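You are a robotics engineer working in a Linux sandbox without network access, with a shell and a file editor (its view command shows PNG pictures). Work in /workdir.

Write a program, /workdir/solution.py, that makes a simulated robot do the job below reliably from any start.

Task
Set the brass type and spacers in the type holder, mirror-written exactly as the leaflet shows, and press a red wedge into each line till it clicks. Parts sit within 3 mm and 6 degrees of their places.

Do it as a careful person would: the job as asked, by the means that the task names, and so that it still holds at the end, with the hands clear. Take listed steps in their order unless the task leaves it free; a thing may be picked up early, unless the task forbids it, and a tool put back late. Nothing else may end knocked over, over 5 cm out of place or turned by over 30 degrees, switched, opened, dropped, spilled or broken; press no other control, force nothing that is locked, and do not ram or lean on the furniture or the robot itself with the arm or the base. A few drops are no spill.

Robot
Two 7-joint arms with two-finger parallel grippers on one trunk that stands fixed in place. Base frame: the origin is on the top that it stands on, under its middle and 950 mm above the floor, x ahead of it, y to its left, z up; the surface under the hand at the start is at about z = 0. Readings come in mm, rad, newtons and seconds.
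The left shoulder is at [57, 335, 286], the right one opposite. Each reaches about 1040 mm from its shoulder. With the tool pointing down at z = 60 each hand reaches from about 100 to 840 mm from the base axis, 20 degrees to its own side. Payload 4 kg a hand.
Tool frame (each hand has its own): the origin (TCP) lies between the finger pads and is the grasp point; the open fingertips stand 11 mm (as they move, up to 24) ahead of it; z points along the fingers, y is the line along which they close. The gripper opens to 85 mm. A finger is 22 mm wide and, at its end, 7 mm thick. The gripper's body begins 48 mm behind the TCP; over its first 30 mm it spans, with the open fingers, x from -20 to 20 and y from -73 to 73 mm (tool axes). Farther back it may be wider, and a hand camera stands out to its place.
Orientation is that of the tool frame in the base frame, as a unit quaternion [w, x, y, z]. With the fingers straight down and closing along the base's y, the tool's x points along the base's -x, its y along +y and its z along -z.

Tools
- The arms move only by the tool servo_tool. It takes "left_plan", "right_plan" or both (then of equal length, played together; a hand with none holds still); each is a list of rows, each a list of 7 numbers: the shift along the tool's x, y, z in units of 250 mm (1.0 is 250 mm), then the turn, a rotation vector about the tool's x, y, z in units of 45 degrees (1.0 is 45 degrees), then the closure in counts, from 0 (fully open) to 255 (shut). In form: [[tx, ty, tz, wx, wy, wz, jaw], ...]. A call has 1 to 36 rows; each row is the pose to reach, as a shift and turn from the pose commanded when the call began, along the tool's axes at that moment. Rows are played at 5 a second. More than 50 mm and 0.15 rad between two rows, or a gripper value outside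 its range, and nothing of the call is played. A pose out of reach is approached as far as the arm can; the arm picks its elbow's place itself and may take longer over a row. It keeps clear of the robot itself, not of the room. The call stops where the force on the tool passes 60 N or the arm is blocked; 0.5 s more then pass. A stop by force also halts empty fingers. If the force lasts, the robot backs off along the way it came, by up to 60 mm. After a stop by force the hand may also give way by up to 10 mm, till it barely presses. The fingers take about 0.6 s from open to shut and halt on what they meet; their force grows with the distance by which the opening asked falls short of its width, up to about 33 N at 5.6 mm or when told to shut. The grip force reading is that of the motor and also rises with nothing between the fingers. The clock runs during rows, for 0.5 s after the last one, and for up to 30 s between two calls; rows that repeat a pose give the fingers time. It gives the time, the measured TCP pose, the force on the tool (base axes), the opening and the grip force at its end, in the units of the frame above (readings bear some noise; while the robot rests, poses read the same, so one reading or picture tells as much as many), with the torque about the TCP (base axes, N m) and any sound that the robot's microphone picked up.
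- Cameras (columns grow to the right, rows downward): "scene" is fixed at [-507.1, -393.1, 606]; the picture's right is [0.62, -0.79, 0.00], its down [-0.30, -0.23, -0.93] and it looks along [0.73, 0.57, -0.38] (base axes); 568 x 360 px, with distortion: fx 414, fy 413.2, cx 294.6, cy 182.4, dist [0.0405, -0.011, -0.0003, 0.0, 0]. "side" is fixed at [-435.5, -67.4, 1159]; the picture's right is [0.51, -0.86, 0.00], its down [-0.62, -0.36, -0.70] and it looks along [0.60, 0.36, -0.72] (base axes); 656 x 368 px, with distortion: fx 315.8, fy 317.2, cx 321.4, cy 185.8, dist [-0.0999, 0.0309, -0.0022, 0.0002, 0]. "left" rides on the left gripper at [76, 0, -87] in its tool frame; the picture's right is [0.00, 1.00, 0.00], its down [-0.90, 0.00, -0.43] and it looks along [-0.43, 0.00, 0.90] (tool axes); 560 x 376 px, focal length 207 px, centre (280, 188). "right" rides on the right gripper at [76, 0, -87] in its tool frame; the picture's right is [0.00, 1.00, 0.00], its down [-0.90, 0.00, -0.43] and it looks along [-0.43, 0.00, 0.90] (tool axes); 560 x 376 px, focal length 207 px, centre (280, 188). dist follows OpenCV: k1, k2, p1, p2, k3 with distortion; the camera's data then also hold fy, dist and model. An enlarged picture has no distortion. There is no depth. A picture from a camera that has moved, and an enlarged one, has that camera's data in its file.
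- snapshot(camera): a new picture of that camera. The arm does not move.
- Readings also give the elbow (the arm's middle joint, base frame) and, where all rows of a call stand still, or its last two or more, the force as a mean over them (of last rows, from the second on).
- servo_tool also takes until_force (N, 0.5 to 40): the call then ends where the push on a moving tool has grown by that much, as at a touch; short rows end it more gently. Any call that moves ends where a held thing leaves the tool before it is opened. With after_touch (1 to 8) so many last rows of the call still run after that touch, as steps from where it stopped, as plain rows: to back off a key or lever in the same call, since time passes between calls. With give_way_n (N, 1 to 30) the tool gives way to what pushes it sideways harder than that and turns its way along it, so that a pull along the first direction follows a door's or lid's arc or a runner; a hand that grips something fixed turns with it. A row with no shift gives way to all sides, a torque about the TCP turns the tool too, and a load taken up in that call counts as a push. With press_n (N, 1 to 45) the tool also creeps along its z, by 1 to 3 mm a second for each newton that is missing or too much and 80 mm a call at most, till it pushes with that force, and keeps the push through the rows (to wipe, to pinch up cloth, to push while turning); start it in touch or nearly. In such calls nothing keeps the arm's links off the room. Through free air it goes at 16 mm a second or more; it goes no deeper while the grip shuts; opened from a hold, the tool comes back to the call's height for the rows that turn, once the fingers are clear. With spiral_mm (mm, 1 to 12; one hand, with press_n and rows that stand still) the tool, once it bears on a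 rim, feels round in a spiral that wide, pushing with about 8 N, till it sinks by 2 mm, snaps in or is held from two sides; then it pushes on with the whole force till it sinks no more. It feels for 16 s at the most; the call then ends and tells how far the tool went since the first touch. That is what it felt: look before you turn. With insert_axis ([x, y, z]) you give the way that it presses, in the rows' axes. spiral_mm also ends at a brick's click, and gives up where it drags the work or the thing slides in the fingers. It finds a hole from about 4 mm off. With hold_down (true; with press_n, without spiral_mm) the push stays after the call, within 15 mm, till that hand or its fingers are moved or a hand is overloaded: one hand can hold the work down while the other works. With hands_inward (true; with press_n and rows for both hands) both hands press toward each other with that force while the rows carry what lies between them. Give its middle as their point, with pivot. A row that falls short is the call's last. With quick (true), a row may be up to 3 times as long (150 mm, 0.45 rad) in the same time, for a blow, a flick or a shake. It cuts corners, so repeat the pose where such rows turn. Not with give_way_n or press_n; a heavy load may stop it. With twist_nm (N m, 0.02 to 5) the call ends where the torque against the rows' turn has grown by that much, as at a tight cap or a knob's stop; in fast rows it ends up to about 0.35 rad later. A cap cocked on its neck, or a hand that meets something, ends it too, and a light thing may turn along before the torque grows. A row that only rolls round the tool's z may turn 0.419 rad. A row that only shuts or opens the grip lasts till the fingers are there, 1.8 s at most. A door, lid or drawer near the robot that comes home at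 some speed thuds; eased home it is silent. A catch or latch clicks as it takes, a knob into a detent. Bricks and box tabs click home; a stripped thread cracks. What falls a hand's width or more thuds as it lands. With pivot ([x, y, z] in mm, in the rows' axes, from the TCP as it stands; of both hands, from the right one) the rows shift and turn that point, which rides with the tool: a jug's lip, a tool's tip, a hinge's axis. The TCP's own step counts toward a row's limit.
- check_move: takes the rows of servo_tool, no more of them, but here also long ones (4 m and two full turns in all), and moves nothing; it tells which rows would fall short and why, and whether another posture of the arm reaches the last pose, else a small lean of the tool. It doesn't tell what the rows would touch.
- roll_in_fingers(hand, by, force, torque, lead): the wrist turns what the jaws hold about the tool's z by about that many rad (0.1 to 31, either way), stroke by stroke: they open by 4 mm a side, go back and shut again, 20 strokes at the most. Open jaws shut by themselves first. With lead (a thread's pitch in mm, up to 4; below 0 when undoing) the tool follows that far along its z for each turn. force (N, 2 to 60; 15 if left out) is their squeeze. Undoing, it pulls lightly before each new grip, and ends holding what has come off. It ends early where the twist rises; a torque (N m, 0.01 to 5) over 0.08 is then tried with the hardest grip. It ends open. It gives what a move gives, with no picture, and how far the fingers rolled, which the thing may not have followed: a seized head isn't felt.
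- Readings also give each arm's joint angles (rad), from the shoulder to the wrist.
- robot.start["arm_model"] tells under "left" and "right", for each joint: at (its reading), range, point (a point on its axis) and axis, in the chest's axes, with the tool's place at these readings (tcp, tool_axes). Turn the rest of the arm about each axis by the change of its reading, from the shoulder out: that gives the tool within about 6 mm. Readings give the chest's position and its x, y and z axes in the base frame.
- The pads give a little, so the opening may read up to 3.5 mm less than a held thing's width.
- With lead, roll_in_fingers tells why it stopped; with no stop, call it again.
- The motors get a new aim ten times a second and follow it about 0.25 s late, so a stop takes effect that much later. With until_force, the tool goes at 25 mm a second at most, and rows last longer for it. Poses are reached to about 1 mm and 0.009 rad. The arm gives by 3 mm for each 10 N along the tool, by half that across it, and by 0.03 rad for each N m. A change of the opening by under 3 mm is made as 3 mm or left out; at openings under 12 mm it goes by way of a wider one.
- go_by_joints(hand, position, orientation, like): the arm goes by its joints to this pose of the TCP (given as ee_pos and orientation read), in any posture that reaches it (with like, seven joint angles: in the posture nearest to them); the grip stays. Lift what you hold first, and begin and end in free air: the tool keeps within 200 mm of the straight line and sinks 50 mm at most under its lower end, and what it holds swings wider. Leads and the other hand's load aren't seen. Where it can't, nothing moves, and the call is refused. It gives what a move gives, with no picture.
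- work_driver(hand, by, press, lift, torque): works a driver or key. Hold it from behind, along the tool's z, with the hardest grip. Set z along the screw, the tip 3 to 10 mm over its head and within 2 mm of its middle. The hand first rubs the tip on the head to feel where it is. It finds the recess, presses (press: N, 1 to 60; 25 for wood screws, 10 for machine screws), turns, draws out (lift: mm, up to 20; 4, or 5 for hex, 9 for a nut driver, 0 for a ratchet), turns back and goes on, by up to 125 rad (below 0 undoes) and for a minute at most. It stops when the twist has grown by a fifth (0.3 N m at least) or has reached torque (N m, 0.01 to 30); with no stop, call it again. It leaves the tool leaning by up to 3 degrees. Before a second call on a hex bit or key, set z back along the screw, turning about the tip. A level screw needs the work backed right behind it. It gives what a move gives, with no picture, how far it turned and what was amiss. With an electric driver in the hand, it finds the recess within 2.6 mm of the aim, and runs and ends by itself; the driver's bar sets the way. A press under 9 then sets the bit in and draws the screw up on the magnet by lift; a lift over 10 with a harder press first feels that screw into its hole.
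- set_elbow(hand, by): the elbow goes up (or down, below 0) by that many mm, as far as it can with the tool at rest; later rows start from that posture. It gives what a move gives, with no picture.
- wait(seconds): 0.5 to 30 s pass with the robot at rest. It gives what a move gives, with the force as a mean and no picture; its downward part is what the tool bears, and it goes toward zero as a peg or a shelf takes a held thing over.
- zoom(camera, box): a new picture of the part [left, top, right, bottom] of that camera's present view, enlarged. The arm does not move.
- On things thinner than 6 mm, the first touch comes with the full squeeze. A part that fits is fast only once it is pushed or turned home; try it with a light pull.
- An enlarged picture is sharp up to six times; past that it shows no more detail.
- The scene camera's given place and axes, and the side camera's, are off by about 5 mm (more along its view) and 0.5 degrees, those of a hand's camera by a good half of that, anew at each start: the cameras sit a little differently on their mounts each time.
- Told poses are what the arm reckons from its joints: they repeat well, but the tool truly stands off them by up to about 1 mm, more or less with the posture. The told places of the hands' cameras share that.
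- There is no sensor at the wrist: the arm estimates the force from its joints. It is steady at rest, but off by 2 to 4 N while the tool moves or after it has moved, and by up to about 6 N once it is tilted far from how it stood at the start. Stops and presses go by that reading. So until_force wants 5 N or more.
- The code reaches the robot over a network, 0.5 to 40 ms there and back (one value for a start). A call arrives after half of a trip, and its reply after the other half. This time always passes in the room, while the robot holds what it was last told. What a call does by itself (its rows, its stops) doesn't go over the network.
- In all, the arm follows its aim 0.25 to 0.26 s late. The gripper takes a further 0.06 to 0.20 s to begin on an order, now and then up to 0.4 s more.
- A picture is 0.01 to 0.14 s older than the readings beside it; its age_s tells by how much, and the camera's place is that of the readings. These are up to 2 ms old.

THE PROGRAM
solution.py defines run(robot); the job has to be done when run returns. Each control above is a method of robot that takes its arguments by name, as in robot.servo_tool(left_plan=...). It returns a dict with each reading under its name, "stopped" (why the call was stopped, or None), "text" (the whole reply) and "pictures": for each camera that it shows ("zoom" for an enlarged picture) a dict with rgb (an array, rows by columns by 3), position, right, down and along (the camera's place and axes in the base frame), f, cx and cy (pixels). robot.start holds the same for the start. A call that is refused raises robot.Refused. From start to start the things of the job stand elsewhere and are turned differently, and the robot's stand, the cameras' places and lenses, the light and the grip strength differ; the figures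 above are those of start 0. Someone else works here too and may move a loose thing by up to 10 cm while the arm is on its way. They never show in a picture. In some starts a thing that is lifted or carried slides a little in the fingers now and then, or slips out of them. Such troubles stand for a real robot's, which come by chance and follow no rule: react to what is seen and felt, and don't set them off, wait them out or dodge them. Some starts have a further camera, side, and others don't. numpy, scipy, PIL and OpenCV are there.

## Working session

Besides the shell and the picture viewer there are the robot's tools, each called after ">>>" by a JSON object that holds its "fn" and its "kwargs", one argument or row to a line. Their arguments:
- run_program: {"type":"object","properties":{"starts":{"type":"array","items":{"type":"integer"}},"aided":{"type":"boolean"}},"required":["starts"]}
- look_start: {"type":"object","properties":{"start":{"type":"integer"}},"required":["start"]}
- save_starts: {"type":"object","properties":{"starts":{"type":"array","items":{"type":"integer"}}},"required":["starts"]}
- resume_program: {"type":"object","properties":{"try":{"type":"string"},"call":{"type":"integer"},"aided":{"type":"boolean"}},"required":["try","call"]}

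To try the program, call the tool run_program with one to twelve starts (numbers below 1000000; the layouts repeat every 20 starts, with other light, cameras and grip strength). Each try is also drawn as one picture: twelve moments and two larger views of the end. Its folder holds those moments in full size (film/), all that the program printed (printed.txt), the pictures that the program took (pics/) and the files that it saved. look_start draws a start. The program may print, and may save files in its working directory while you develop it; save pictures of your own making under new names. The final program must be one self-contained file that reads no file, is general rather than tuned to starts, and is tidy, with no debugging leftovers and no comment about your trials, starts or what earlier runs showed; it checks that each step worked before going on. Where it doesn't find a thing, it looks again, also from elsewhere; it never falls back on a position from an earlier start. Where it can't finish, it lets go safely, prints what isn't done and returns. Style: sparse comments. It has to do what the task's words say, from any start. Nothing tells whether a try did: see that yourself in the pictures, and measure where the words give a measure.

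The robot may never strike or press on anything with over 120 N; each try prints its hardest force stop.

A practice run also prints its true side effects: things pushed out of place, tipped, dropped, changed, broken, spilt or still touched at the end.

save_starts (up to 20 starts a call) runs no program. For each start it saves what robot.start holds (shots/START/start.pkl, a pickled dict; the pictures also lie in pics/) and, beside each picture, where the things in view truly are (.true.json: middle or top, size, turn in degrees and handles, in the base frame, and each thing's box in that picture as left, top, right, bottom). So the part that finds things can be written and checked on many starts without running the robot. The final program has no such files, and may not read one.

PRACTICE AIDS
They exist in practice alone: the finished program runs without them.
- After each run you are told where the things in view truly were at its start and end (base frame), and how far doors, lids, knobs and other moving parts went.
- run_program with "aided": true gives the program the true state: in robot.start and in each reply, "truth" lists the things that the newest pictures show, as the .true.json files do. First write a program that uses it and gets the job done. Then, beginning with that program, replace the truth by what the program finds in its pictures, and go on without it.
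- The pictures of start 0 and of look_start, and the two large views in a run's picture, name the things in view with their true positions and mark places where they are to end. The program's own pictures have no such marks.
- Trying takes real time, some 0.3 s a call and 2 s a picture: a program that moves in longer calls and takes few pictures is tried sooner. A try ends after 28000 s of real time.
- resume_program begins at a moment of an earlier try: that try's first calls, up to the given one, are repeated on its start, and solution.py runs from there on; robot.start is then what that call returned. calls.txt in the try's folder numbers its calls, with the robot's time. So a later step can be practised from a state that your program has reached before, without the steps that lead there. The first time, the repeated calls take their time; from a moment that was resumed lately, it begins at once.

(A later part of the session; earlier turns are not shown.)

```bash
cd /workdir && sed -i 's/Job.track_holder=lambda s,v:True/Job.track_holder=lambda s,v,j=False:True/' kin.py && (timeout 560 python kin.py $(cat R1) > a.txt 2>&1 & timeout 560 python kin.py $(cat R2) > b.txt 2>&1; wait); cat a.txt b.txt
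```

```text
021_start60 picks 29 t 695 slow 56 >0: 7 unreach 0 [] wedge [(0, 81), (-35, 94), (-15, 87), (-28, 51), (-35, 94), (-8, 97)] 
     6 2 pick wide [-16, -359, 15] 90 7
     3 0 press_wedge wedge [32, 78, 55] 85 16
     -0 0 scanwide [32, 78, 104] 85 16
021_start61 picks 25 t 523 slow 45 >0: 9 unreach 0 [] wedge [(-15, 57), (-15, 31), (-35, 94), (-8, 97)] 
     4 0 press_wedge wedge [25, 85, 55] 90 15
     0 0 insert wedge [25, 81, 65] 90 15
     -2 0 insert O [25, 65, 30] 90 8
017_start62 picks 23 t 463 slow 33 >0: 2 unreach 0 [] wedge [(-35, 69), (-15, 87), (-28, 52), (-35, 94), (0, 111)] 
     1 0 press_wedge wedge [17, 80, 39] 94 15
     -0 2 pick wedge [30, -279, 11] 115 28
     -2 0 insert wedge [17, 78, 32] 94 15
021_start63 picks 25 t 540 slow 35 >0: 4 unreach 0 [] wedge [(0, 81), (-35, 94), (-15, 87), (-40, 40), (0, 111)] 
     0 0 press_wedge wedge [27, 82, 62] 88 14
     -2 0 insert wedge [27, 79, 68] 88 14
022_start64 picks 23 t 475 slow 44 >0: 4 unreach 0 [] wedge [(-15, 57), (-35, 40), (0, 111)] 
     4 0 press_wedge wedge [18, 84, 39] 94 15
     1 0 insert wedge [18, 81, 35] 94 15
     -2 0 insert O [20, 64, 30] 94 8
021_start65 picks 23 t 467 slow 41 >0: 7 unreach 0 [] wedge [(-15, 57), (-28, 52), (-35, 94), (0, 111)] 
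     23 2 pick O [54, -381, 22] 200 7
     2 0 press_wedge wedge [16, 83, 39] 92 15
     -1 0 insert wedge [16, 79, 35] 92 15
021_start66 picks 22 t 421 slow 33 >0: 0 unreach 0 [] wedge [(-35, 32), (-15, 87), (0, 37), (-35, 94), (0, 111)] 
021_start67 picks 21 t 401 slow 38 >0: 12 unreach 0 [] wedge [(-15, 57), (-28, 50), (-35, 94), (0, 111)] 
     14 2 pick wide [5, -362, 15] 85 7
     4 0 press_wedge wedge [23, 87, 65] 89 15
     2 0 insert wedge [23, 83, 35] 89 15
025_start68 picks 25 t 554 slow 62 >0: 10 unreach 0 [] wedge [(-15, 57), (0, 154), (-35, 94), (0, 111)] 
     5 0 press_wedge wedge [24, 85, 55] 88 17
     5 0 scanwide [24, 85, 84] 88 17
     0 0 insert wedge [23, 81, 61] 88 14
022_start69 picks 24 t 518 slow 46 >0: 11 unreach 0 [] wedge [(-15, 57), (15, 31), (-35, 94), (0, 111)] 
     10 2 pick O [33, -359, 38] 160 7
     4 0 press_wedge wedge [21, 84, 39] 93 15
     1 0 insert wedge [21, 81, 35] 93 15
025_start70 picks 25 t 535 slow 57 >0: 9 unreach 0 [] wedge [(-35, 40), (-15, 87), (0, 190), (-35, 94), (0, 111)] 
     5 0 press_wedge wedge [25, 86, 55] 89 15
     3 0 insert wedge [25, 83, 62] 89 15
     -1 0 insert O [25, 66, 30] 89 8
025_start71 picks 22 t 413 slow 33 >0: 0 unreach 0 [] wedge [(-35, 32), (-15, 87), (0, 154), (-35, 94), (0, 111)] 
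     -2 0 press_wedge wedge [27, 81, 62] 85 15
     -3 0 scanwide [27, 81, 84] 85 15
025_start72 picks 23 t 438 slow 40 >0: 5 unreach 0 [] wedge [(-15, 57), (0, 87), (-35, 94), (0, 111)] 
     5 0 scanwide [24, 77, 83] 90 15
     5 0 press_wedge wedge [24, 77, 65] 90 15
025_start73 picks 25 t 546 slow 35 >0: 4 unreach 0 [] wedge [(0, 66), (-35, 94), (-15, 87), (0, 68), (-35, 59), (-8, 97)] 
     2 0 press_wedge wedge [23, 83, 55] 90 15
     -0 0 insert wedge [23, 81, 32] 90 15
     -0 2 pick O [-53, -361, 22] 156 8
022_start74 picks 23 t 452 slow 34 >0: 0 unreach 0 [] wedge [(-15, 57), (-15, 78), (-35, 94), (-22, 78)] 
     -0 0 press_wedge wedge [24, 80, 65] 89 14
     -2 2 pick O [51, -316, 22] 91 8
014_start55 picks 27 t 587 slow 45 >0: 4 unreach 0 [] wedge [(0, 87), (-35, 94), (-15, 87), (0, 110), (-35, 94), (0, 111)] 
     1 0 press_wedge wedge [25, 82, 63] 90 15
     -1 0 insert wedge [25, 80, 62] 90 15
014_start56 picks 23 t 450 slow 34 >0: 4 unreach 0 [] wedge [(-15, 57), (0, 135), (-35, 94), (0, 111)] 
     1 0 press_wedge wedge [23, 82, 55] 89 15
     -2 0 insert wedge [23, 79, 35] 89 15
017_start77 picks 23 t 455 slow 34 >0: 4 unreach 0 [] wedge [(-28, 50), (-35, 94), (-15, 87), (-40, 33), (0, 111)] 
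     2 0 press_wedge wedge [26, 84, 63] 85 14
     -0 0 insert wedge [26, 82, 68] 85 14
025_start58 picks 25 t 546 slow 45 >0: 11 unreach 0 [] wedge [(0, 190), (-35, 94), (-15, 87), (-28, 50), (-35, 94), (0, 111)] 
     14 2 pick wide [-2, -361, 15] 89 8
     14 2 pick thin [-48, -358, 15] 116 8
     3 0 press_wedge wedge [16, 84, 39] 96 16
017_start59 picks 23 t 446 slow 33 >0: 9 unreach 0 [] wedge [(0, 190), (-35, 94), (-15, 87), (0, 54), (-35, 94), (0, 111)] 
     4 0 press_wedge wedge [24, 85, 55] 89 14
     1 0 insert wedge [24, 82, 58] 89 14
     -2 0 insert O [24, 65, 57] 89 7
```

```bash
cd /workdir && ls runs/029_start96/state* runs/029_start85/state* | xargs -n1 basename | tr '\n' ' '; python mkres.py runs/029_start85/state_S_0498.pkl 10
```

```text
state_2_0705.pkl state_A_0409.pkl state_B_0395.pkl state_I_0484.pkl state_M_0567.pkl state_M_0663.pkl state_N_0423.pkl state_O_0581.pkl state_O_0649.pkl state_O_0677.pkl state_R_0381.pkl state_S_0498.pkl state_T_0635.pkl state_U_0290.pkl state_start_0063.pkl state_thin_0691.pkl state_wedge_0607.pkl state_wedge_0790.pkl state_wide_0621.pkl state_wide_0719.pkl state_2_0516.pkl state_A_0121.pkl state_B_0107.pkl state_I_0202.pkl state_M_0230.pkl state_M_0465.pkl state_N_0135.pkl state_O_0244.pkl state_O_0451.pkl state_O_0479.pkl state_R_0091.pkl state_S_0216.pkl state_T_0437.pkl state_U_0077.pkl state_start_0063.pkl state_thin_0502.pkl state_wedge_0299.pkl state_wedge_0589.pkl state_wide_0322.pkl state_wide_0539.pkl 1927 solution.py
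call 498
```

>>> {"fn": "resume_program", "kwargs": {
  "try": "029_start85",
  "call": 498
}}

```text
start 85: the program ran to its end; ended at 1028 s after 63 calls; force stops 0; side effects: none; picture: runs/030_start85/film.png
truly, at the start (base frame, mm): type holder middle [375.0, 189.0, 13.0], turned -88.0 degrees; brass letter u middle [309.0, -178.0, 21.0], turned -80.0 degrees; brass letter r middle [258.0, -35.0, 9.0], turned 71.0 degrees; brass letter b middle [445.0, -25.0, 21.0], turned -90.0 degrees; brass letter a middle [445.0, 15.0, 21.0], turned -90.0 degrees; brass letter n middle [398.0, -25.0, 21.0], turned -90.0 degrees; brass letter i middle [303.0, -102.0, 21.0], turned 129.0 degrees; brass letter s middle [364.0, -70.0, 21.0], turned 0.0 degrees; brass letter m middle [388.0, -184.0, 21.0], turned -86.0 degrees; brass letter o middle [438.0, -190.0, 21.0], turned -160.0 degrees; wide spacer middle [351.0, -185.0, 19.0], turned -90.0 degrees; brass letter t middle [351.0, -25.0, 21.0], turned -90.0 degrees; brass letter o middle [405.0, -140.0, 21.0], turned 82.0 degrees; brass letter m middle [347.0, -144.0, 21.0], turned 16.0 degrees; brass letter o middle [357.0, 64.0, 12.0], turned -94.0 degrees; thin spacer middle [299.0, -138.0, 19.0], turned -40.0 degrees
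truly, at the end (base frame, mm): type holder middle [375.0, 189.0, 13.0], turned -88.0 degrees; brass letter u middle [402.0, 118.0, 28.0], turned -88.0 degrees; brass letter r middle [401.0, 135.0, 28.0], turned -88.0 degrees; brass letter b middle [400.0, 152.0, 28.0], turned -88.0 degrees; brass letter a middle [399.0, 169.0, 28.0], turned -88.0 degrees; brass letter n middle [399.0, 186.0, 28.0], turned -88.0 degrees; brass letter i middle [399.0, 198.0, 28.0], turned 92.0 degrees; brass letter s middle [398.0, 210.0, 28.0], turned -88.0 degrees; brass letter m middle [397.0, 227.0, 28.0], turned -88.0 degrees; brass letter o middle [397.0, 246.0, 28.0], turned 92.0 degrees; wide spacer middle [351.0, -185.0, 19.0], turned -90.0 degrees; brass letter t middle [351.0, -25.0, 21.0], turned -90.0 degrees; brass letter o middle [405.0, -140.0, 21.0], turned 82.0 degrees; brass letter m middle [347.0, -144.0, 21.0], turned 16.0 degrees; brass letter o middle [357.0, 64.0, 12.0], turned -94.0 degrees; thin spacer middle [299.0, -138.0, 19.0], turned -40.0 degrees
[]
```

```bash
cd /workdir; cat runs/030_start85/log.txt | cut -c1-220; ls runs/029_start96/state_O*
```

```text
[499 2397] ===== M
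[499 2397] plan M 5.24 ('[-2.6   0.    4.25] [180.   0.   0.]', 118, 29.0, np.True_) None
[501 2407] hover M sc 178 m 0.75 at [ 389.3 -182.9   20.7] up [ 0. -0.  1.] lean 0 low 9.9 yaw -86 shift [ 0.11  0.73 -0.  ] -0.22
[504 2415] closed 20.80 21.00 0.00 [ 0.44  1.25 -0.59] [-0.3  0.9  1.8]
[507 2440] hold 0.73 0.73 [ 0.09  0.68 -0.06] [0.  0.4 0. ] across 0.68 gap 20.80
[507 2440] channel 0.65 0.67 [-0.32  0.17  0.01] [-0.  0. -0.]
[509 2449] lowered [-0.1  -0.2  -0.81] [0.2 0.5 0.2]
[510 2455] slid 2.21 [ 1.06 -0.09 -1.21] [0.3 3.7 0.9]
[513 2463] channel 0.73 0.67 [ 0.53 -0.14  0.  ] [-0.   0.   0.1]
[513 2463] SET M 0.78 [0.01 0.33 0.  ] [-0.   0.   0.1]
[513 2463] ===== M
[513 2463] ===== O
[513 2463] plan O 4.33 ('[-4.34  0.    2.78] [179.6   0.  -12.6]', 138, 29.0, np.True_) None
[515 2475] hover O sc 161 m 0.77 at [ 438.5 -189.4   20.8] up [-0. -0.  1.] lean 0 low 10.0 yaw 20 shift [-0.18  0.54 -0.  ] -0.14
[518 2483] closed 20.80 21.00 0.00 [ 0.24  0.29 -0.91] [-1.1  1.1 -0.8]
[521 2505] hold 0.81 0.81 [-0.24  0.38  0.21] [-0.   0.3 -0. ] across 0.50 gap 20.80
[521 2505] channel 0.62 0.71 [-0.65 -0.35  0.  ] [-0.   0.  -0.3]
[523 2513] lowered [-0.26  0.1  -1.22] [-0.5  1.1  1.1]
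[524 2518] slid 2.20 [ 0.43 -0.25 -1.74] [-1.9  4.9  0.7]
[527 2525] channel 0.67 0.68 [-0.43  0.19  0.  ] [-0.   0.   0.4]
[527 2525] SET O 0.80 [0.95 0.35 0.  ] [ 0.   0.  -0.1]
[527 2525] ===== O
[527 2525] ===== wedge
[536 2566]   examined wedge sc 58 m 0.72 at [305.  -24.6  20.8] up [ 0. -0.  1.] lean 0 low 10.1 yaw -90 True
[536 2566] plan wedge 6.97 ('[-8.19  0.    4.  ] [178.5   0.  -23.5]', 87, 29.0, np.True_) None
[538 2615] hover wedge sc 68 m 0.77 at [305.  -25.1  20.8] up [ 0. -0.  1.] lean 0 low 10.1 yaw -90 shift [-0.06 -0.5  -0.  ] -0.17
[541 2624] closed 20.80 21.00 0.00 [ 0.33 -0.34 -0.13] [1.2 0.9 1.9]
[544 2644] hold 0.82 0.82 [-0.14  0.45  0.15] [-0.  -0.3 -0. ] across 0.50 gap 20.80
[544 2644] channel 0.70 0.77 [-0.18  0.04  0.01] [-0.   0.  -0.1]
[546 2652] lowered [-0.55 -0.2  -2.48] [1.3 0.7 4.9]
[549 2657] channel 0.70 0.79 [ 0.27 -0.12  0.01] [-0.  0.  0.]
[549 2657] SET wedge 0.73 [0.26 0.23 2.54] [ 0.   0.  -0.2]
[549 2657] ===== wedge
[551 2667] touch [ 0.05 -0.65 -1.1 ] [0.1 1.3 2.8]
[552 2674] TEXT ['heard: snap']
[552 2674] press 18 [ 0.09 -0.28 -2.63] [-1.1 -0.2 16.7] True
[558 2692] channel 0.72 0.73 [0.55 0.23 0.02] [-0.  0.  0.]
[558 2692]   still U 0.68 [0.65 0.32 0.  ] [ 0.   0.  -0.4]
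[558 2692]   still R 0.63 [ 0.54 -0.03  0.  ] [ 0.   0.  -0.1]
[558 2692]   still B 0.65 [0.65 0.21 0.  ] [-0. -0.  0.]
[558 2692]   still A 0.60 [ 0.32 -0.14 -0.  ] [-0.  -0.   0.1]
[558 2692]   still N 0.62 [ 0.3  -0.09  0.  ] [-0.  -0.   0.2]
[558 2692]   still I 0.59 [0.42 0.3  0.  ] [ 0.   0.  -0.3]
[558 2693]   still S 0.59 [0.12 0.03 0.  ] [-0.  -0.   1.1]
[558 2693]   still M 0.59 [0.07 0.37 0.  ] [ 0.   0.  -0.4]
[558 2693]   still O 0.63 [-0.3   0.32  0.  ] [-0.  -0.   0.8]
[558 2693]   still wedge 0.66 [-0.9  -0.01 -0.  ] [-0.  -0.   3.6]
runs/029_start96/state_O_0244.pkl
runs/029_start96/state_O_0451.pkl
runs/029_start96/state_O_0479.pkl
```

```bash
cd /workdir && grep -H "still wedge" runs/029*/log.txt runs/025*/log.txt | cut -c6-120; tail -25 runs/030_start85/printed.txt | cut -c1-300; cat endp.py
```

```text
029_start83/log.txt:[539 3066]   still wedge 0.81 [-0.57  0.03 -0.  ] [-0.   0.  -0.1]
029_start83/log.txt:[539 3066]   still wedge 0.80 [-0.33 -0.03 -0.  ] [ 0.  0. -1.]
029_start85/log.txt:[795 5094]   still wedge 0.69 [-0.41 -0.04 -0.  ] [-0. -0.  3.]
029_start85/log.txt:[795 5095]   still wedge 0.74 [-0.83 -0.   -0.  ] [ 0.   0.  -0.3]
029_start86/log.txt:[455 2568]   still wedge 0.80 [-0.43  0.1  -0.  ] [-0.  -0.   0.3]
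029_start86/log.txt:[455 2569]   still wedge 0.78 [-0.77  0.05 -0.  ] [ 0.   0.  -0.9]
029_start87/log.txt:[413 2365]   still wedge 0.65 [-0.33  0.09  0.  ] [-0.  -0.   0.1]
029_start87/log.txt:[413 2366]   still wedge 0.77 [-0.61  0.12 -0.  ] [ 0.   0.  -0.1]
029_start89/log.txt:[554 3409]   still wedge 0.68 [-0.55 -0.02 -0.  ] [-0.  -0.   2.2]
029_start89/log.txt:[554 3409]   still wedge 0.72 [-0.58 -0.15 -0.  ] [ 0.   0.  -0.3]
029_start96/log.txt:[594 3640]   still wedge 0.68 [ 0.56 -0.01  0.  ] [-0.   0.   0.1]
029_start96/log.txt:[594 3640]   still wedge 0.75 [-0.26 -0.01  0.  ] [-0.  -0.   0.5]
025_start58/log.txt:[538 3262]   still wedge 0.60 [-0.24  0.03  0.  ] [-0.  -0.   3.3]
025_start58/log.txt:[538 3262]   still wedge 0.67 [-0.47 -0.05 -0.  ] [-0.  -0.   0.8]
025_start68/log.txt:[643 3666]   still wedge 0.82 [-0.65  0.13  0.  ] [ 0.  -0.   0.5]
025_start68/log.txt:[643 3666]   still wedge 0.77 [-0.28  0.09 -0.  ] [-0.   0.  -0.5]
025_start70/log.txt:[570 3325]   still wedge 0.66 [-0.66 -0.    0.  ] [-0. -0.  2.]
025_start70/log.txt:[570 3326]   still wedge 0.75 [-0.56  0.02 -0.  ] [0. 0. 0.]
025_start71/log.txt:[648 3670]   still wedge 0.64 [-0.32 -0.05 -0.  ] [-0.  -0.   2.3]
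025_start71/log.txt:[648 3670]   still wedge 0.74 [-0.53  0.07 -0.  ] [ 0.   0.  -1.2]
025_start72/log.txt:[639 3612]   still wedge 0.76 [-1.01  0.04  0.  ] [-0.  -0.   0.6]
025_start72/log.txt:[639 3612]   still wedge 0.77 [-0.28  0.05  0.  ] [ 0.   0.  -0.1]
025_start73/log.txt:[609 3488]   still wedge 0.64 [-0.17 -0.01 -0.  ] [-0.  -0.   2.4]
025_start73/log.txt:[609 3488]   still wedge 0.51 [0.48 0.12 0.  ] [ 0.   0.  -0.8]
[]
import sys,glob,cv2,numpy as np
ims=[]
for d in sys.argv[1:]:
    f=sorted(glob.glob(d+'/pics/*_zoom.png'),key=lambda f:int(f.split('/')[-1].split('_')[0]))[-1]
    I=cv2.imread(f); cv2.putText(I,d[-8:],(5,18),0,0.6,(255,255,0),2); ims.append(I)
while len(ims)%3: ims.append(ims[0]*0)
cv2.imwrite('o.png',np.vstack([np.hstack(ims[i:i+3]) for i in range(0,len(ims),3)]))
```

```bash
cd /workdir && python - <<'E'
from lib import *
d='runs/030_start85'
fs=sorted(glob.glob(d+'/view*'))[-2:]; S=state(sorted(glob.glob(d+'/state_wedge*'))[-1]); w=S.holder.shape.lines[0][-1]; P=S.holder.pose*w.pose
T=[]
for f in fs:
    v=unpack(L(f)); 
    # rectified top view at the wedge's top
    g=S.holder.pose(grid(np.arange(-95,-35,0.1),np.arange(45,5,-0.1),37.3))
    T.append(v.sample(np.float32(v.raw['picture']['rgb']),g)[...,::-1])
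cv2.imwrite('o.png',np.hstack(T))
E
```

```text
[ WARN:0@0.527] global loadsave.cpp:1063 imwrite_ Unsupported depth image for selected encoder is fallbacked to CV_8U.
```

View /workdir/o.png

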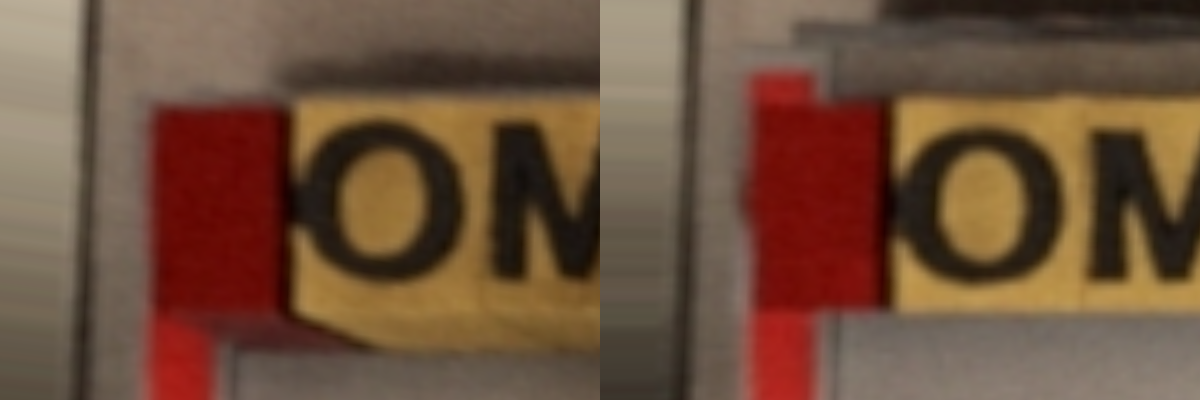

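```bash
cd /workdir && python fin.py && cp solution.py final_031.py && rm -rf dev_031 && cp -r dev dev_031 && md5sum solution.py && grep -n "#" solution.py | cut -c1-170; grep -nE "open\(|pickle|truth|import " solution.py; awk 'length>130' solution.py | wc -l; cat dev/p2.py
```

```text
1827 solution.py
1a06dfb68f0eda04b46aa1642c37e257  solution.py
11:# The leaflet's lines, from the holder's plain end toward its red strip.
17:# Width in mm, and the mirrored outline in tenths of a mm with the black on its left.
128:# ---------------------------------------------------------------- seeing
309:            # Bare steel mirrors what it stands on, so its edges are faint, the low ones most of all.
677:    # One view tells little about a shift along the line of sight.
854:# ---------------------------------------------------------------- moving
859:# Corners of what stands out from the hand: the cameras, the block opposite them, the finger links and the wrist.
1020:        # The camera's told place is brought into step with the hand's.
1028:# ---------------------------------------------------------------- planning
1066:            # After a quarter turn the pad's other corner is the low one, and has to clear the table too.
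1211:        # A piece that is put down awkwardly can be turned to the best of these places by one more move.
1251:# ---------------------------------------------------------------- the job
1283:    # Getting about
1382:    # Finding things
1571:    # Handling pieces
1593:        # A spacer's two long sides differ by a millimetre only, which the fingers tell better than the camera.
1712:        # The hand leans away from the shoulder to reach the wedge, and toward the plain end to spare the leaflet.
2:from collections import Counter
3:from contextlib import suppress
4:from itertools import product
6:import cv2
7:import numpy as np
8:from scipy.spatial import ConvexHull, cKDTree
9:from scipy.spatial.transform import Rotation
0


PATCH = grid(np.arange(-15, 16) * 0.7, np.arange(-15, 16) * 0.7)


def letter_patterns():
    keys, golds, faces = [], [], []
    for name in LETTERS:
        shape = SHAPES[name]
        ink = cv2.GaussianBlur(shape.ink.astype(np.float32), (0, 0), 5)
        for angle in range(0, 360, 10):
            spots = (PATCH @ about(EZ, angle)).reshape(-1, 3)
            face = (np.abs(spots[:, 0]) < shape.half[0] - 0.3) & (np.abs(spots[:, 1]) < 9.8)
            col, row = np.clip(spots[:, :2] * 10 + 150.5, 0, 299).astype(int).T
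            keys.append((shape, angle))
            golds.append(unit(face * (ink[row, col][face].mean() - ink[row, col])))
            faces.append(face)
    return keys, np.float32(golds).T, np.float32(faces).T


PATTERNS = letter_patterns()


def read_letters(views, frame):
    """The likeliest letters whose raised faces lie in the frame's plane, near its origin."""
    keys, golds, faces = PATTERNS
    steps = np.arange(-21, 22) * 0.7
    points = frame(grid(steps, steps))
    patches = [view.sample(view.rgb, points) @ np.float32([1, 0, -0.8])
               for view in views if view.sees(points[6::30, 6::30]).all()]
    if not patches:
        return []
    patch = np.mean([p / (p.std() + 5) for p in patches], 0)
    windows = np.lib.stride_tricks.sliding_window_view(patch, PATCH.shape[:2]).reshape(169, -1)
    spread = np.sqrt(np.maximum(windows ** 2 @ faces - (windows @ faces) ** 2 / faces.sum(0), 1))
    likeness = windows @ golds / spread
    guesses, best = [], likeness.max(0)
    for k in np.argsort(-best)[:12]:
        (shape, angle), at = keys[k], likeness[:, k].argmax()
        if best[k] > max(0.62, best.max() - 0.08) and all(g.shape is not shape for g in guesses):
            middle = [0.7 * (at % 13 - 6), 0.7 * (at // 13 - 6), -RELIEF - shape.half[2]]
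            guesses.append(Piece(shape, frame * Pose(middle, about(EZ, angle))))
    return guesses[:2]


def postures(colour):
    """Each way in which a piece of this colour can stand square to a frame, and its half sizes."""
    for shape in SHAPES.values():
        seen = set()
        for R in QUARTER_TURNS if shape.colour == colour else ():
            key = R.tobytes() if shape.glyph else frozenset(map(tuple, np.round(shape.corners @ R.T, 2)))
            if key not in seen:
                seen.add(key)
                yield shape, R, np.abs(R) @ shape.half


POSTURES = {colour: list(postures(colour)) for colour in ("brass", "grey", "red")}


def off_support(spot, screens):
    """How far a height is from the table, the tray's floor or the top of a box near that spot."""
    tops = [pose.p[2] + half[2] for pose, half in screens if (np.abs(pose.inv()(spot)) < half + 10)[:2].all()]
    levels = np.array([(*spot[:2], z) for z in (0, TRAY_FLOOR, *tops)])
    return np.abs(levels[outside(levels + EZ, screens, 0), 2] - spot[2]).min(initial=99)


def merit(piece, screens=()):
    habit = 6 * (piece.shape.colour == "grey" and abs(piece.pose.R[2, 2]) > 0.72)
    afloat = off_support(np.r_[piece.pose.p[:2], piece.bottom], screens)
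    return piece.score + habit - 8 * max(0.0, afloat - 0.8)


def blocks_under(frame, width, colour, screens):
    """Pieces that could have this blank rectangle as their top."""
    afloat = {}

    def misfit(half):
        if half[2] not in afloat:
            afloat[half[2]] = off_support(frame.p - 2 * half[2] * EZ, screens)
        return abs(2 * half[0] - width) + abs(2 * half[1] - BODY) + 0.7 * afloat[half[2]]

    ranked = sorted((p for p in POSTURES[colour] if not p[0].glyph or p[1][2, 2] < 1), key=lambda p: misfit(p[2]))
    count, limit = {"red": (12, 9), "brass": (1, 6), "grey": (2, 6)}[colour]
    return [Piece(shape, frame * Pose(-half[2] * EZ, R)) for shape, R, half in ranked[:count] if misfit(half) < limit]


def identify(piece, views, screens=()):
    """The best of the pieces and postures that fill about the same box."""
    R = squared(piece.pose.R)
    own = np.abs(R.T @ piece.pose.R) @ piece.shape.half
    top = Pose(piece.pose.p + R[:, 2] * own[2], R)
    rivals = [Piece(shape, top * Pose(-half[2] * EZ, Q)).judge(views, screens)
              for shape, Q, half in POSTURES[piece.shape.colour]
              if (np.abs(half - own) < [0.8, 0.8, 1.1]).all() and not (piece.standing and piece.shape.glyph and Q[2, 2] < 1)]
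    rivals.sort(key=lambda rival: -merit(rival, screens))
    rivals = [rival.fit(views, (1.0, 0.6, 0.5), screens) for rival in rivals[:6]]
    best = max([piece] * (piece.name in SHAPES) + rivals, key=lambda rival: merit(rival, screens))
    best.pose.R, best.views = max(best.pose.R @ best.shape.twins, key=lambda R: R[2, 2]), views
    return best


def overlap(a, b):
    """How deep two boxes reach into each other; below zero, about the gap between them."""
    (A, ha), (B, hb) = a, b
    axes = np.vstack([A.R.T, B.R.T, np.cross(A.R.T[:, None], B.R.T[None]).reshape(9, 3)])
    axes = unit(axes[np.linalg.norm(axes, axis=1) > 0.05])
    return (np.abs(axes @ A.R) @ ha + np.abs(axes @ B.R) @ hb - np.abs(axes @ (A.p - B.p))).min()


def best_of(guesses, views, screens):
    free = (g for g in guesses if all(overlap(g.box, box) < 2 for box in screens))
    piece = max(free, key=lambda g: merit(g, screens), default=None)
    if piece and piece.match > 0.38 and min(piece.score, merit(piece, screens)) > 8:
        return identify(piece, views, screens)


def piece_under(views, frame, width, screens):
    views = [view for view in views if view.sees(frame.p)]
    colour = colour_at(views, frame(grid([-2, 0, 2], [-6, -3, 0, 3, 6]).reshape(-1, 3)))
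    guesses = read_letters(views, frame * Pose(0.5 * RELIEF * EZ))
    if colour != "black":
        guesses += blocks_under(frame, width, colour, screens)
    return best_of([g.fit(views, (2.0, 1.2, 0.8), screens) for g in guesses], views, screens)


def box_turns():
    """Orientations that cover every way in which a box can lie."""
    turns = []
    for lean in np.linspace(0, 90, 8):
        span = 180 if lean == 90 else 360
        for way in np.linspace(0, span, max(1, round(span * np.sin(np.radians(lean)) / 13)), endpoint=False):
            turns += [about(about(EZ, way) @ EX, lean) @ about(EZ, yaw) for yaw in np.arange(14) * 180 / 14]
    return np.array(turns)


TURNS = box_turns()
BLANKS = [Shape("blank", "red", 12, 21.3), SHAPES["thin"], SHAPES["wide"],
          *(Shape("blank", "brass", width, 21.5) for width in (9, 14, 18))]


def hunt(views, shape, spot, known):
    """Likely poses of a box of the shape's size that lies any way near the spot."""
    step, bins, reach, radius = 1.25, 12, 20, 17
    rank = np.arange(-reach - radius, reach + radius + 0.1, 0.5) * step
    near = np.arange(-15, 15.1, 1.5)
    places = np.vstack([grid(spot[0] + near, spot[1] + near, z).reshape(-1, 3) for z in spot[2] + near[2:-2] if z > 3])
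    corners = shape.half * [[x, y, z] for x in (-1, 1) for y in (-1, 1) for z in (-1, 1)]
    points, along, lengths = strokes([(a, b) for a in corners for b in corners if (a < b).sum() == (a != b).sum() == 1], 5)
    sides = np.sign(points) * (np.abs(points) > shape.half - 1e-6)
    total = np.zeros((len(TURNS), len(places)), np.float32)
    for view in views:
        depth, axis = np.linalg.norm(spot - view.pose.p), unit(spot - view.pose.p)
        right = unit(np.cross(view.pose.R[:, 1], axis))
        frame = Pose(spot, np.c_[right, np.cross(axis, right), axis])

        def cells(local, limit, size=step):
            spots = np.round(local[..., :2] * depth / (depth + local[..., 2:]) / size).astype(int)
            return np.moveaxis(spots.clip(-limit, limit) + limit, -1, 0)[::-1]

        field, explained = ridges(view, frame(grid(rank, rank)))[..., :2], np.zeros((len(rank),) * 2, np.uint8)
        for piece in known:
            edges = piece.pose(piece.shape.outline(piece.pose.inv()(view.pose.p))[0])
            explained[tuple(cells(frame.inv()(edges), len(rank) // 2, step / 2))] = 1
        field *= 1 - cv2.dilate(explained, np.ones((3, 3)))[..., None]
        maps = [np.clip(-field @ np.float32([np.cos(a), np.sin(a)]), 0, 0.8) for a in np.arange(bins) * 2 * np.pi / bins]
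        maps = np.array([cv2.GaussianBlur(cv2.dilate(m, np.ones((3, 3))), (0, 0), 1.5)[::2, ::2] for m in maps])
        windows = np.lib.stride_tricks.sliding_window_view(maps - 0.5 * maps.mean(0), (2 * reach + 1,) * 2, (1, 2))
        R = TURNS.transpose(0, 2, 1) @ frame.R
        (row, col), way = cells(points @ R, radius), along @ R
        kind = np.round(np.arctan2(way[..., 1], way[..., 0]) * bins / np.pi).astype(int) % bins
        weight = np.float32((sides * R[:, None, :, 2] < -0.05).any(2) * lengths * np.linalg.norm(way[..., :2], axis=2))
        score = sum(windows[kind[:, i], row[:, i], col[:, i]] * weight[:, i, None, None] for i in range(len(points)))
        row, col = cells(frame.inv()(places), reach)
        for part in np.array_split(np.arange(len(TURNS)), 10):
            total[part] += score[part][:, row, col] / weight[part].sum(1, keepdims=True)
    found = []
    for k in np.argsort(-total.max(1))[:200]:
        pose = Pose(places[total[k].argmax()], TURNS[k])
        if len(found) < 8 and all(np.linalg.norm(pose.p - other.p) > 4 or np.abs(np.diag(pose.R.T @ other.R)).min() < 0.96
                                  for other in found):
            found.append(pose)
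    return found


def tumbled_piece(views, spot, known, screens):
    """A piece that lies near the spot at any slant."""
    views = sorted((view for view in views if view.sees(spot)), key=lambda view: view.pixel_size(spot))[:5]
    colour = colour_at(views, spot + grid([-4, 0, 4], [-4, 0, 4]).reshape(-1, 3))
    blanks = {"red": BLANKS[:1], "grey": BLANKS[1:3]}.get(colour, BLANKS[2:]) if len(views) > 1 else []
    blocks = [Piece(blank, pose).fit(views, (2.5, 1.8, 1.2, 0.8), screens)
              for blank in blanks for pose in hunt(views, blank, spot, known)]
    guesses = []
    for block in sorted(blocks, key=lambda block: -merit(block, screens))[:2]:
        colour = colour_at(views, block.pose(grid([-2, 0, 2], [-3, 0, 3]).reshape(-1, 3)))
        if colour == "red":
            poses = [(shape, block.pose * Pose(R=Q)) for shape, Q, _ in POSTURES[colour]]
        elif colour == "grey" or block.name == "wide":
            poses = [(SHAPES[name], block.pose * Pose(R=about(EX, roll))) for name in ("wide", "thin") for roll in (0, 90)]
        else:
            poses = [(Shape("blank", "brass", width, 21.5), block.pose) for width in (8.8, 13, 14.5, 16, 17.5, 19)]
        guesses += [Piece(shape, pose).fit(views, (2.0, 1.2, 0.8, 0.6), screens) for shape, pose in poses if colour != "black"]
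    return best_of(guesses, views, screens)


def in_the_fingers(piece, view, hand):
    """Refits a held piece; mostly it has stayed or sunk straight down, seldom it has been twisted."""
    def best(guesses, play):
        fits = (Piece(piece.shape, guess).fit([view], (2, 1.2, 0.8, 0.6), play=play, axes=hand.R) for guess in guesses)
        return max(fits, key=lambda fit: fit.match - 0.02 * np.linalg.norm(fit.pose.p - piece.pose.p))

    seen = best([piece.pose.moved(-depth * EZ) for depth in np.arange(0, 11, 2.5)], GRIPPED)
    if seen.match < 0.55:
        twists = product((0, -4, 4), (0, 4, 8), np.radians([0, -12, 12, -26, 26]))
        twisted = best([piece.pose.moved(hand.R @ [x, 0, z], turn * hand.R[:, 1]) for x, z, turn in twists], PINCHED)
        seen = twisted if twisted.match > seen.match + 0.25 else seen
    # One view tells little about a shift along the line of sight.
    slide, ray = seen.pose.p - piece.pose.p, unit(piece.pose.p - view.pose.p)
    if abs(slide @ ray) < 2 or abs(unit(slide) @ ray) > 0.98:
        seen.pose = seen.pose.moved(-(slide @ ray) * ray)
    return seen


def apart(pieces, screens=()):
    kept = []
    for piece in sorted(pieces, key=lambda piece: -merit(piece, screens) - 10 * piece.sure):
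        if all(overlap(piece.box, other.box) < 2 for other in kept):
            kept.append(piece)
    return kept


def outside(points, boxes, margin):
    keep = np.ones(len(points), bool)
    for pose, half in boxes:
        keep &= (np.abs(pose.inv()(points)) > half + margin).any(1)
    return keep


def corners_in(points, ways):
    """For each edge point, how much edge crosses its direction nearby."""
    pairs = cKDTree(points * [1, 1, 1.3]).query_pairs(9, output_type="ndarray")
    across = np.sum(ways[pairs[:, 0]] * ways[pairs[:, 1]], 1) < -0.5
    return np.bincount(pairs[across].ravel(), minlength=len(points))


def find_pieces(views, centre, half, fixed=(), known=(), guesses=(), top=37):
    """The pieces that the views show on a patch of the table, and edge points of other things."""
    screens = [box for thing in fixed for box in thing.boxes]
    slices, found = Slices(views, centre, half), list(known)
    faces, (points, ways) = slices.faces(np.arange(7.5, top, 1.5)), slices.cloud()
    del slices
    for _, frame, width in faces:
        fresh = all(not p.clear or np.linalg.norm(p.pose.p[:2] - frame.p[:2]) > 11 for p in found)
        if fresh and outside(frame.p[None], screens, 3)[0] and off_support(frame.p - 16 * EZ, screens) < 13:
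            found += filter(None, [piece_under(views, frame, width, screens)])
    refitted = [Piece(guess.shape, guess.pose).fit(views, (2.0, 1.2, 0.8), screens) for guess in guesses]
    found = apart([*found, *filter(None, [best_of(refitted, views, screens)])], screens)
    clear = [piece for piece in found if piece.clear]
    solid = [(p.pose, p.shape.half + [0, 0, 20 * p.upright]) for p in clear]
    left = outside(points, [*solid, *screens], 3.5) & (points[:, 2] > 17)
    left &= (points[:, 2] < 38) | (points[:, 2] < top) & ~outside(points, screens, [10, 10, 30])
    spots, weights, hints = points[left], corners_in(points[left], ways[left]), [guess.pose.p for guess in guesses]
    while len(spots) and weights.max() > 7:
        near = np.linalg.norm(spots[:, :2] - spots[weights.argmax(), :2], axis=1) < 24
        hints.append(np.average(spots[near], 0, weights[near] + 1) - 6 * EZ)
        spots, weights = spots[~near], weights[~near]
    for spot in hints:
        if all(not p.clear or np.linalg.norm(p.pose.p[:2] - spot[:2]) > 9 for p in found):
            piece = tumbled_piece(views, spot, [*clear, *fixed], screens)
            found += [piece] if piece and merit(piece, screens) > 16 else []
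    return apart(found, screens), (points, ways)
```

>>> {"fn": "run_program", "kwargs": {
  "starts": [102,109,114,100,111,117]
}}

```text
start 102: the program ran to its end; ended at 811 s after 530 calls; force stops 0; side effects: none; picture: runs/031_start102/film.png
truly, at the start (base frame, mm): type holder middle [368.0, 294.0, 13.0], turned -86.0 degrees; brass letter u middle [352.0, 55.0, 21.0], turned -90.0 degrees; brass letter r middle [398.0, -65.0, 21.0], turned -90.0 degrees; brass letter b middle [446.0, 95.0, 21.0], turned -90.0 degrees; brass letter a middle [446.0, 135.0, 21.0], turned -90.0 degrees; brass letter n middle [399.0, 95.0, 21.0], turned -90.0 degrees; brass letter i middle [310.0, -17.0, 21.0], turned -4.0 degrees; brass letter s middle [402.0, 59.0, 21.0], turned 64.0 degrees; brass letter m middle [445.0, -65.0, 21.0], turned -90.0 degrees; brass letter o middle [410.0, 134.0, 21.0], turned 12.0 degrees; wide spacer middle [351.0, -65.0, 19.0], turned -90.0 degrees; brass letter t middle [307.0, 176.0, 12.0], turned -92.0 degrees; brass letter o middle [313.0, -66.0, 21.0], turned -122.0 degrees; brass letter m middle [259.0, 161.0, 10.0], turned -45.0 degrees; brass letter o middle [398.0, -25.0, 21.0], turned -90.0 degrees; thin spacer middle [351.0, -25.0, 19.0], turned -90.0 degrees
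truly, at the end (base frame, mm): type holder middle [368.0, 294.0, 13.0], turned -86.0 degrees; brass letter u middle [398.0, 223.0, 28.0], turned -86.0 degrees; brass letter r middle [396.0, 240.0, 28.0], turned -86.0 degrees; brass letter b middle [395.0, 257.0, 28.0], turned -86.0 degrees; brass letter a middle [393.0, 274.0, 28.0], turned -86.0 degrees; brass letter n middle [392.0, 291.0, 28.0], turned -86.0 degrees; brass letter i middle [391.0, 303.0, 28.0], turned -86.0 degrees; brass letter s middle [390.0, 315.0, 28.0], turned -86.0 degrees; brass letter m middle [389.0, 333.0, 28.0], turned -86.0 degrees; brass letter o middle [388.0, 352.0, 28.0], turned -86.0 degrees; wide spacer middle [340.0, 344.0, 26.0], turned -86.0 degrees; brass letter t middle [347.0, 246.0, 28.0], turned -86.0 degrees; brass letter o middle [346.0, 262.0, 28.0], turned 94.0 degrees; brass letter m middle [345.0, 281.0, 28.0], turned -86.0 degrees; brass letter o middle [343.0, 300.0, 28.0], turned -86.0 degrees; thin spacer middle [343.0, 313.0, 26.0], turned -86.0 degrees
Both lines are set and their wedges have clicked.

start 109: the program ran to its end; ended at 933 s after 585 calls; force stops 0; side effects: none; picture: runs/031_start109/film.png
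truly, at the start (base frame, mm): type holder middle [365.0, 296.0, 13.0], turned -86.0 degrees; brass letter u middle [306.0, -65.0, 21.0], turned -50.0 degrees; brass letter r middle [359.0, -17.0, 21.0], turned 95.0 degrees; brass letter b middle [446.0, 95.0, 21.0], turned -90.0 degrees; brass letter a middle [446.0, 135.0, 21.0], turned -90.0 degrees; brass letter n middle [377.0, 184.0, 8.0], turned -5.0 degrees; brass letter i middle [362.0, -53.0, 21.0], turned 103.0 degrees; brass letter s middle [352.0, 135.0, 21.0], turned -90.0 degrees; brass letter m middle [445.0, -65.0, 21.0], turned -90.0 degrees; brass letter o middle [399.0, 55.0, 21.0], turned -90.0 degrees; wide spacer middle [422.0, 171.0, 10.0], turned 177.0 degrees; brass letter t middle [352.0, 95.0, 21.0], turned -90.0 degrees; brass letter o middle [399.0, 15.0, 21.0], turned -90.0 degrees; brass letter m middle [461.0, 171.0, 12.0], turned -113.0 degrees; brass letter o middle [400.0, -65.0, 21.0], turned -19.0 degrees; thin spacer middle [312.0, -16.0, 19.0], turned -127.0 degrees
truly, at the end (base frame, mm): type holder middle [365.0, 296.0, 13.0], turned -86.0 degrees; brass letter u middle [393.0, 225.0, 28.0], turned -86.0 degrees; brass letter r middle [392.0, 242.0, 28.0], turned -86.0 degrees; brass letter b middle [391.0, 259.0, 28.0], turned -86.0 degrees; brass letter a middle [390.0, 277.0, 28.0], turned -86.0 degrees; brass letter n middle [389.0, 293.0, 28.0], turned 94.0 degrees; brass letter i middle [388.0, 305.0, 28.0], turned 94.0 degrees; brass letter s middle [387.0, 317.0, 28.0], turned -86.0 degrees; brass letter m middle [386.0, 335.0, 28.0], turned -86.0 degrees; brass letter o middle [343.0, 265.0, 28.0], turned -86.0 degrees; wide spacer middle [338.0, 347.0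, 26.0], turned 94.0 degrees; brass letter t middle [344.0, 248.0, 28.0], turned -86.0 degrees; brass letter o middle [340.0, 303.0, 28.0], turned -86.0 degrees; brass letter m middle [342.0, 284.0, 28.0], turned -86.0 degrees; brass letter o middle [385.0, 354.0, 28.0], turned -86.0 degrees; thin spacer middle [339.0, 316.0, 26.0], turned -86.0 degrees
Trying again: the U slipped out of the fingers.
Both lines are set and their wedges have clicked.

start 114: the program ran to its end; ended at 798 s after 520 calls; force stops 0; side effects: none; picture: runs/031_start114/film.png
truly, at the start (base frame, mm): type holder middle [300.0, 240.0, 13.0], turned -90.0 degrees; brass letter u middle [397.0, 131.0, 12.0], turned -55.0 degrees; brass letter r middle [353.0, -118.0, 21.0], turned -89.0 degrees; brass letter b middle [396.0, 43.0, 21.0], turned -89.0 degrees; brass letter a middle [395.0, 83.0, 21.0], turned -89.0 degrees; brass letter n middle [349.0, 42.0, 21.0], turned -89.0 degrees; brass letter i middle [398.0, -37.0, 21.0], turned -89.0 degrees; brass letter s middle [301.0, 80.0, 21.0], turned -89.0 degrees; brass letter m middle [400.0, -117.0, 21.0], turned -89.0 degrees; brass letter o middle [212.0, 92.0, 15.0], turned -82.0 degrees; wide spacer middle [258.0, -81.0, 19.0], turned 118.0 degrees; brass letter t middle [302.0, 40.0, 21.0], turned -89.0 degrees; brass letter o middle [347.0, 8.0, 21.0], turned -179.0 degrees; brass letter m middle [348.0, 82.0, 21.0], turned -89.0 degrees; brass letter o middle [352.0, -78.0, 21.0], turned -89.0 degrees; thin spacer middle [343.0, 123.0, 10.0], turned 62.0 degrees
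truly, at the end (base frame, mm): type holder middle [300.0, 240.0, 13.0], turned -90.0 degrees; brass letter u middle [324.0, 168.0, 28.0], turned -90.0 degrees; brass letter r middle [324.0, 184.0, 28.0], turned -90.0 degrees; brass letter b middle [324.0, 201.0, 28.0], turned -90.0 degrees; brass letter a middle [324.0, 219.0, 28.0], turned -90.0 degrees; brass letter n middle [324.0, 235.0, 28.0], turned -90.0 degrees; brass letter i middle [324.0, 247.0, 28.0], turned -90.0 degrees; brass letter s middle [324.0, 260.0, 28.0], turned -90.0 degrees; brass letter m middle [324.0, 277.0, 28.0], turned -90.0 degrees; brass letter o middle [276.0, 248.0, 28.0], turned 90.0 degrees; wide spacer middle [276.0, 173.0, 26.0], turned 90.0 degrees; brass letter t middle [276.0, 194.0, 28.0], turned -90.0 degrees; brass letter o middle [324.0, 296.0, 28.0], turned 90.0 degrees; brass letter m middle [276.0, 229.0, 28.0], turned -90.0 degrees; brass letter o middle [276.0, 210.0, 28.0], turned -90.0 degrees; thin spacer middle [276.0, 261.0, 26.0], turned -90.0 degrees
Trying again: the A slipped out of the fingers.
Trying again: the O slipped out of the fingers.
Both lines are set and their wedges have clicked.

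start 100: the program ran to its end; ended at 1174 s after 692 calls; force stops 0; side effects: none; picture: runs/031_start100/film.png
truly, at the start (base frame, mm): type holder middle [319.0, 142.0, 13.0], turned -95.0 degrees; brass letter u middle [265.0, -170.0, 21.0], turned -22.0 degrees; brass letter r middle [246.0, -224.0, 21.0], turned 91.0 degrees; brass letter b middle [395.0, -55.0, 21.0], turned -90.0 degrees; brass letter a middle [201.0, -30.0, 9.0], turned -97.0 degrees; brass letter n middle [352.0, -100.0, 21.0], turned -27.0 degrees; brass letter i middle [217.0, -120.0, 12.0], turned 3.0 degrees; brass letter s middle [301.0, -15.0, 21.0], turned -90.0 degrees; brass letter m middle [208.0, -86.0, 10.0], turned -88.0 degrees; brass letter o middle [401.0, -134.0, 21.0], turned -173.0 degrees; wide spacer middle [301.0, -215.0, 19.0], turned -90.0 degrees; brass letter t middle [301.0, -55.0, 21.0], turned -90.0 degrees; brass letter o middle [348.0, -135.0, 21.0], turned -90.0 degrees; brass letter m middle [345.0, 27.0, 10.0], turned -67.0 degrees; brass letter o middle [348.0, -175.0, 21.0], turned -90.0 degrees; thin spacer middle [299.0, -167.0, 19.0], turned 11.0 degrees
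truly, at the end (base frame, mm): type holder middle [319.0, 142.0, 13.0], turned -95.0 degrees; brass letter u middle [336.0, 68.0, 28.0], turned -95.0 degrees; brass letter r middle [338.0, 85.0, 28.0], turned -95.0 degrees; brass letter b middle [339.0, 102.0, 28.0], turned -95.0 degrees; brass letter a middle [341.0, 119.0, 28.0], turned -95.0 degrees; brass letter n middle [342.0, 136.0, 28.0], turned -95.0 degrees; brass letter i middle [344.0, 148.0, 28.0], turned 85.0 degrees; brass letter s middle [344.0, 160.0, 28.0], turned -95.0 degrees; brass letter m middle [294.0, 134.0, 28.0], turned -95.0 degrees; brass letter o middle [348.0, 196.0, 28.0], turned 85.0 degrees; wide spacer middle [300.0, 197.0, 26.0], turned -95.0 degrees; brass letter t middle [291.0, 99.0, 28.0], turned -95.0 degrees; brass letter o middle [295.0, 153.0, 28.0], turned -95.0 degrees; brass letter m middle [346.0, 177.0, 28.0], turned -95.0 degrees; brass letter o middle [292.0, 115.0, 28.0], turned -95.0 degrees; thin spacer middle [297.0, 166.0, 26.0], turned -95.0 degrees
Trying again: the M slipped out of the fingers.
Both lines are set and their wedges have clicked.

start 111: the program ran to its end; ended at 985 s after 609 calls; force stops 0; side effects: none; picture: runs/031_start111/film.png
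truly, at the start (base frame, mm): type holder middle [291.0, 143.0, 13.0], turned -95.0 degrees; brass letter u middle [302.0, -95.0, 21.0], turned -90.0 degrees; brass letter r middle [389.0, -131.0, 21.0], turned 31.0 degrees; brass letter b middle [396.0, -55.0, 21.0], turned -90.0 degrees; brass letter a middle [395.0, -15.0, 21.0], turned -90.0 degrees; brass letter n middle [349.0, -55.0, 21.0], turned -90.0 degrees; brass letter i middle [256.0, -182.0, 21.0], turned 1.0 degrees; brass letter s middle [302.0, -15.0, 21.0], turned -90.0 degrees; brass letter m middle [396.0, -215.0, 21.0], turned -90.0 degrees; brass letter o middle [349.0, -95.0, 21.0], turned -90.0 degrees; wide spacer middle [306.0, -138.0, 19.0], turned 7.0 degrees; brass letter t middle [302.0, -55.0, 21.0], turned -90.0 degrees; brass letter o middle [299.0, 22.0, 12.0], turned -121.0 degrees; brass letter m middle [348.0, -15.0, 21.0], turned -90.0 degrees; brass letter o middle [259.0, -100.0, 21.0], turned 123.0 degrees; thin spacer middle [349.0, 19.0, 10.0], turned 89.0 degrees
truly, at the end (base frame, mm): type holder middle [291.0, 143.0, 13.0], turned -95.0 degrees; brass letter u middle [309.0, 69.0, 28.0], turned -95.0 degrees; brass letter r middle [310.0, 86.0, 28.0], turned -95.0 degrees; brass letter b middle [312.0, 103.0, 28.0], turned -95.0 degrees; brass letter a middle [314.0, 120.0, 28.0], turned -95.0 degrees; brass letter n middle [315.0, 137.0, 28.0], turned -95.0 degrees; brass letter i middle [316.0, 149.0, 28.0], turned -95.0 degrees; brass letter s middle [317.0, 161.0, 28.0], turned -95.0 degrees; brass letter m middle [319.0, 178.0, 28.0], turned -95.0 degrees; brass letter o middle [265.0, 116.0, 28.0], turned -95.0 degrees; wide spacer middle [262.0, 79.0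, 26.0], turned -95.0 degrees; brass letter t middle [264.0, 99.0, 28.0], turned -95.0 degrees; brass letter o middle [268.0, 154.0, 28.0], turned -95.0 degrees; brass letter m middle [266.0, 135.0, 28.0], turned -95.0 degrees; brass letter o middle [320.0, 197.0, 28.0], turned 85.0 degrees; thin spacer middle [269.0, 167.0, 26.0], turned 85.0 degrees
Trying again: the U slipped out of the fingers.
Trying again: the R slipped out of the fingers.
Trying again: the R slipped out of the fingers.
Trying again: the wide slipped out of the fingers.
Both lines are set and their wedges have clicked.

start 117: the program ran to its end; ended at 698 s after 469 calls; force stops 0; side effects: none; picture: runs/031_start117/film.png
truly, at the start (base frame, mm): type holder middle [355.0, 196.0, 13.0], turned -94.0 degrees; brass letter u middle [443.0, 70.0, 12.0], turned 1.0 degrees; brass letter r middle [398.0, -165.0, 21.0], turned -90.0 degrees; brass letter b middle [445.0, -5.0, 21.0], turned -90.0 degrees; brass letter a middle [445.0, 35.0, 21.0], turned -90.0 degrees; brass letter n middle [398.0, -5.0, 21.0], turned -90.0 degrees; brass letter i middle [445.0, -85.0, 21.0], turned -90.0 degrees; brass letter s middle [303.0, -164.0, 21.0], turned -2.0 degrees; brass letter m middle [445.0, -165.0, 21.0], turned -90.0 degrees; brass letter o middle [398.0, -45.0, 21.0], turned -90.0 degrees; wide spacer middle [351.0, -165.0, 19.0], turned -90.0 degrees; brass letter t middle [351.0, -5.0, 21.0], turned -90.0 degrees; brass letter o middle [263.0, -90.0, 16.0], turned -32.0 degrees; brass letter m middle [398.0, 35.0, 21.0], turned -90.0 degrees; brass letter o middle [397.0, -85.0, 21.0], turned -76.0 degrees; thin spacer middle [341.0, 71.0, 10.0], turned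 56.0 degrees
truly, at the end (base frame, mm): type holder middle [355.0, 196.0, 13.0], turned -94.0 degrees; brass letter u middle [374.0, 122.0, 28.0], turned -94.0 degrees; brass letter r middle [374.0, 139.0, 28.0], turned -94.0 degrees; brass letter b middle [376.0, 156.0, 28.0], turned -94.0 degrees; brass letter a middle [377.0, 174.0, 28.0], turned -94.0 degrees; brass letter n middle [378.0, 190.0, 28.0], turned -94.0 degrees; brass letter i middle [379.0, 202.0, 28.0], turned -94.0 degrees; brass letter s middle [380.0, 214.0, 28.0], turned -94.0 degrees; brass letter m middle [381.0, 232.0, 28.0], turned -94.0 degrees; brass letter o middle [329.0, 168.0, 28.0], turned -94.0 degrees; wide spacer middle [334.0, 250.0, 26.0], turned -94.0 degrees; brass letter t middle [328.0, 152.0, 28.0], turned -94.0 degrees; brass letter o middle [332.0, 206.0, 28.0], turned -94.0 degrees; brass letter m middle [330.0, 187.0, 28.0], turned -94.0 degrees; brass letter o middle [383.0, 251.0, 28.0], turned -94.0 degrees; thin spacer middle [332.0, 219.0, 26.0], turned 86.0 degrees
Trying again: the O is not where it was seen.
Both lines are set and their wedges have clicked.
```

```bash
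cd /workdir && python endp.py runs/031* && cp o.png o1.png && cat moved2.py && python moved2.py runs/031* && cp o.png o2.png
```

```text
import cv2,sys,glob,numpy as np
T=[]
for d in sys.argv[1:]:
    f=sorted(glob.glob(d+'/film/*.png')); a,b=(cv2.imread(f[i],0) for i in(0,-1))
    I=np.dstack([a,a,b]); I=cv2.resize(I,(900,int(900*I.shape[0]/I.shape[1])),interpolation=cv2.INTER_CUBIC)
    I=np.pad(I,((0,max(0,570-I.shape[0])),(0,0),(0,0)))[:570]
    cv2.putText(I,d[5:],(5,20),0,0.6,(0,255,255),2); T.append(I)
while len(T)%2: T.append(0*T[0])
cv2.imwrite('o.png',np.vstack([np.hstack(T[i:i+2]) for i in range(0,len(T),2)]))
```

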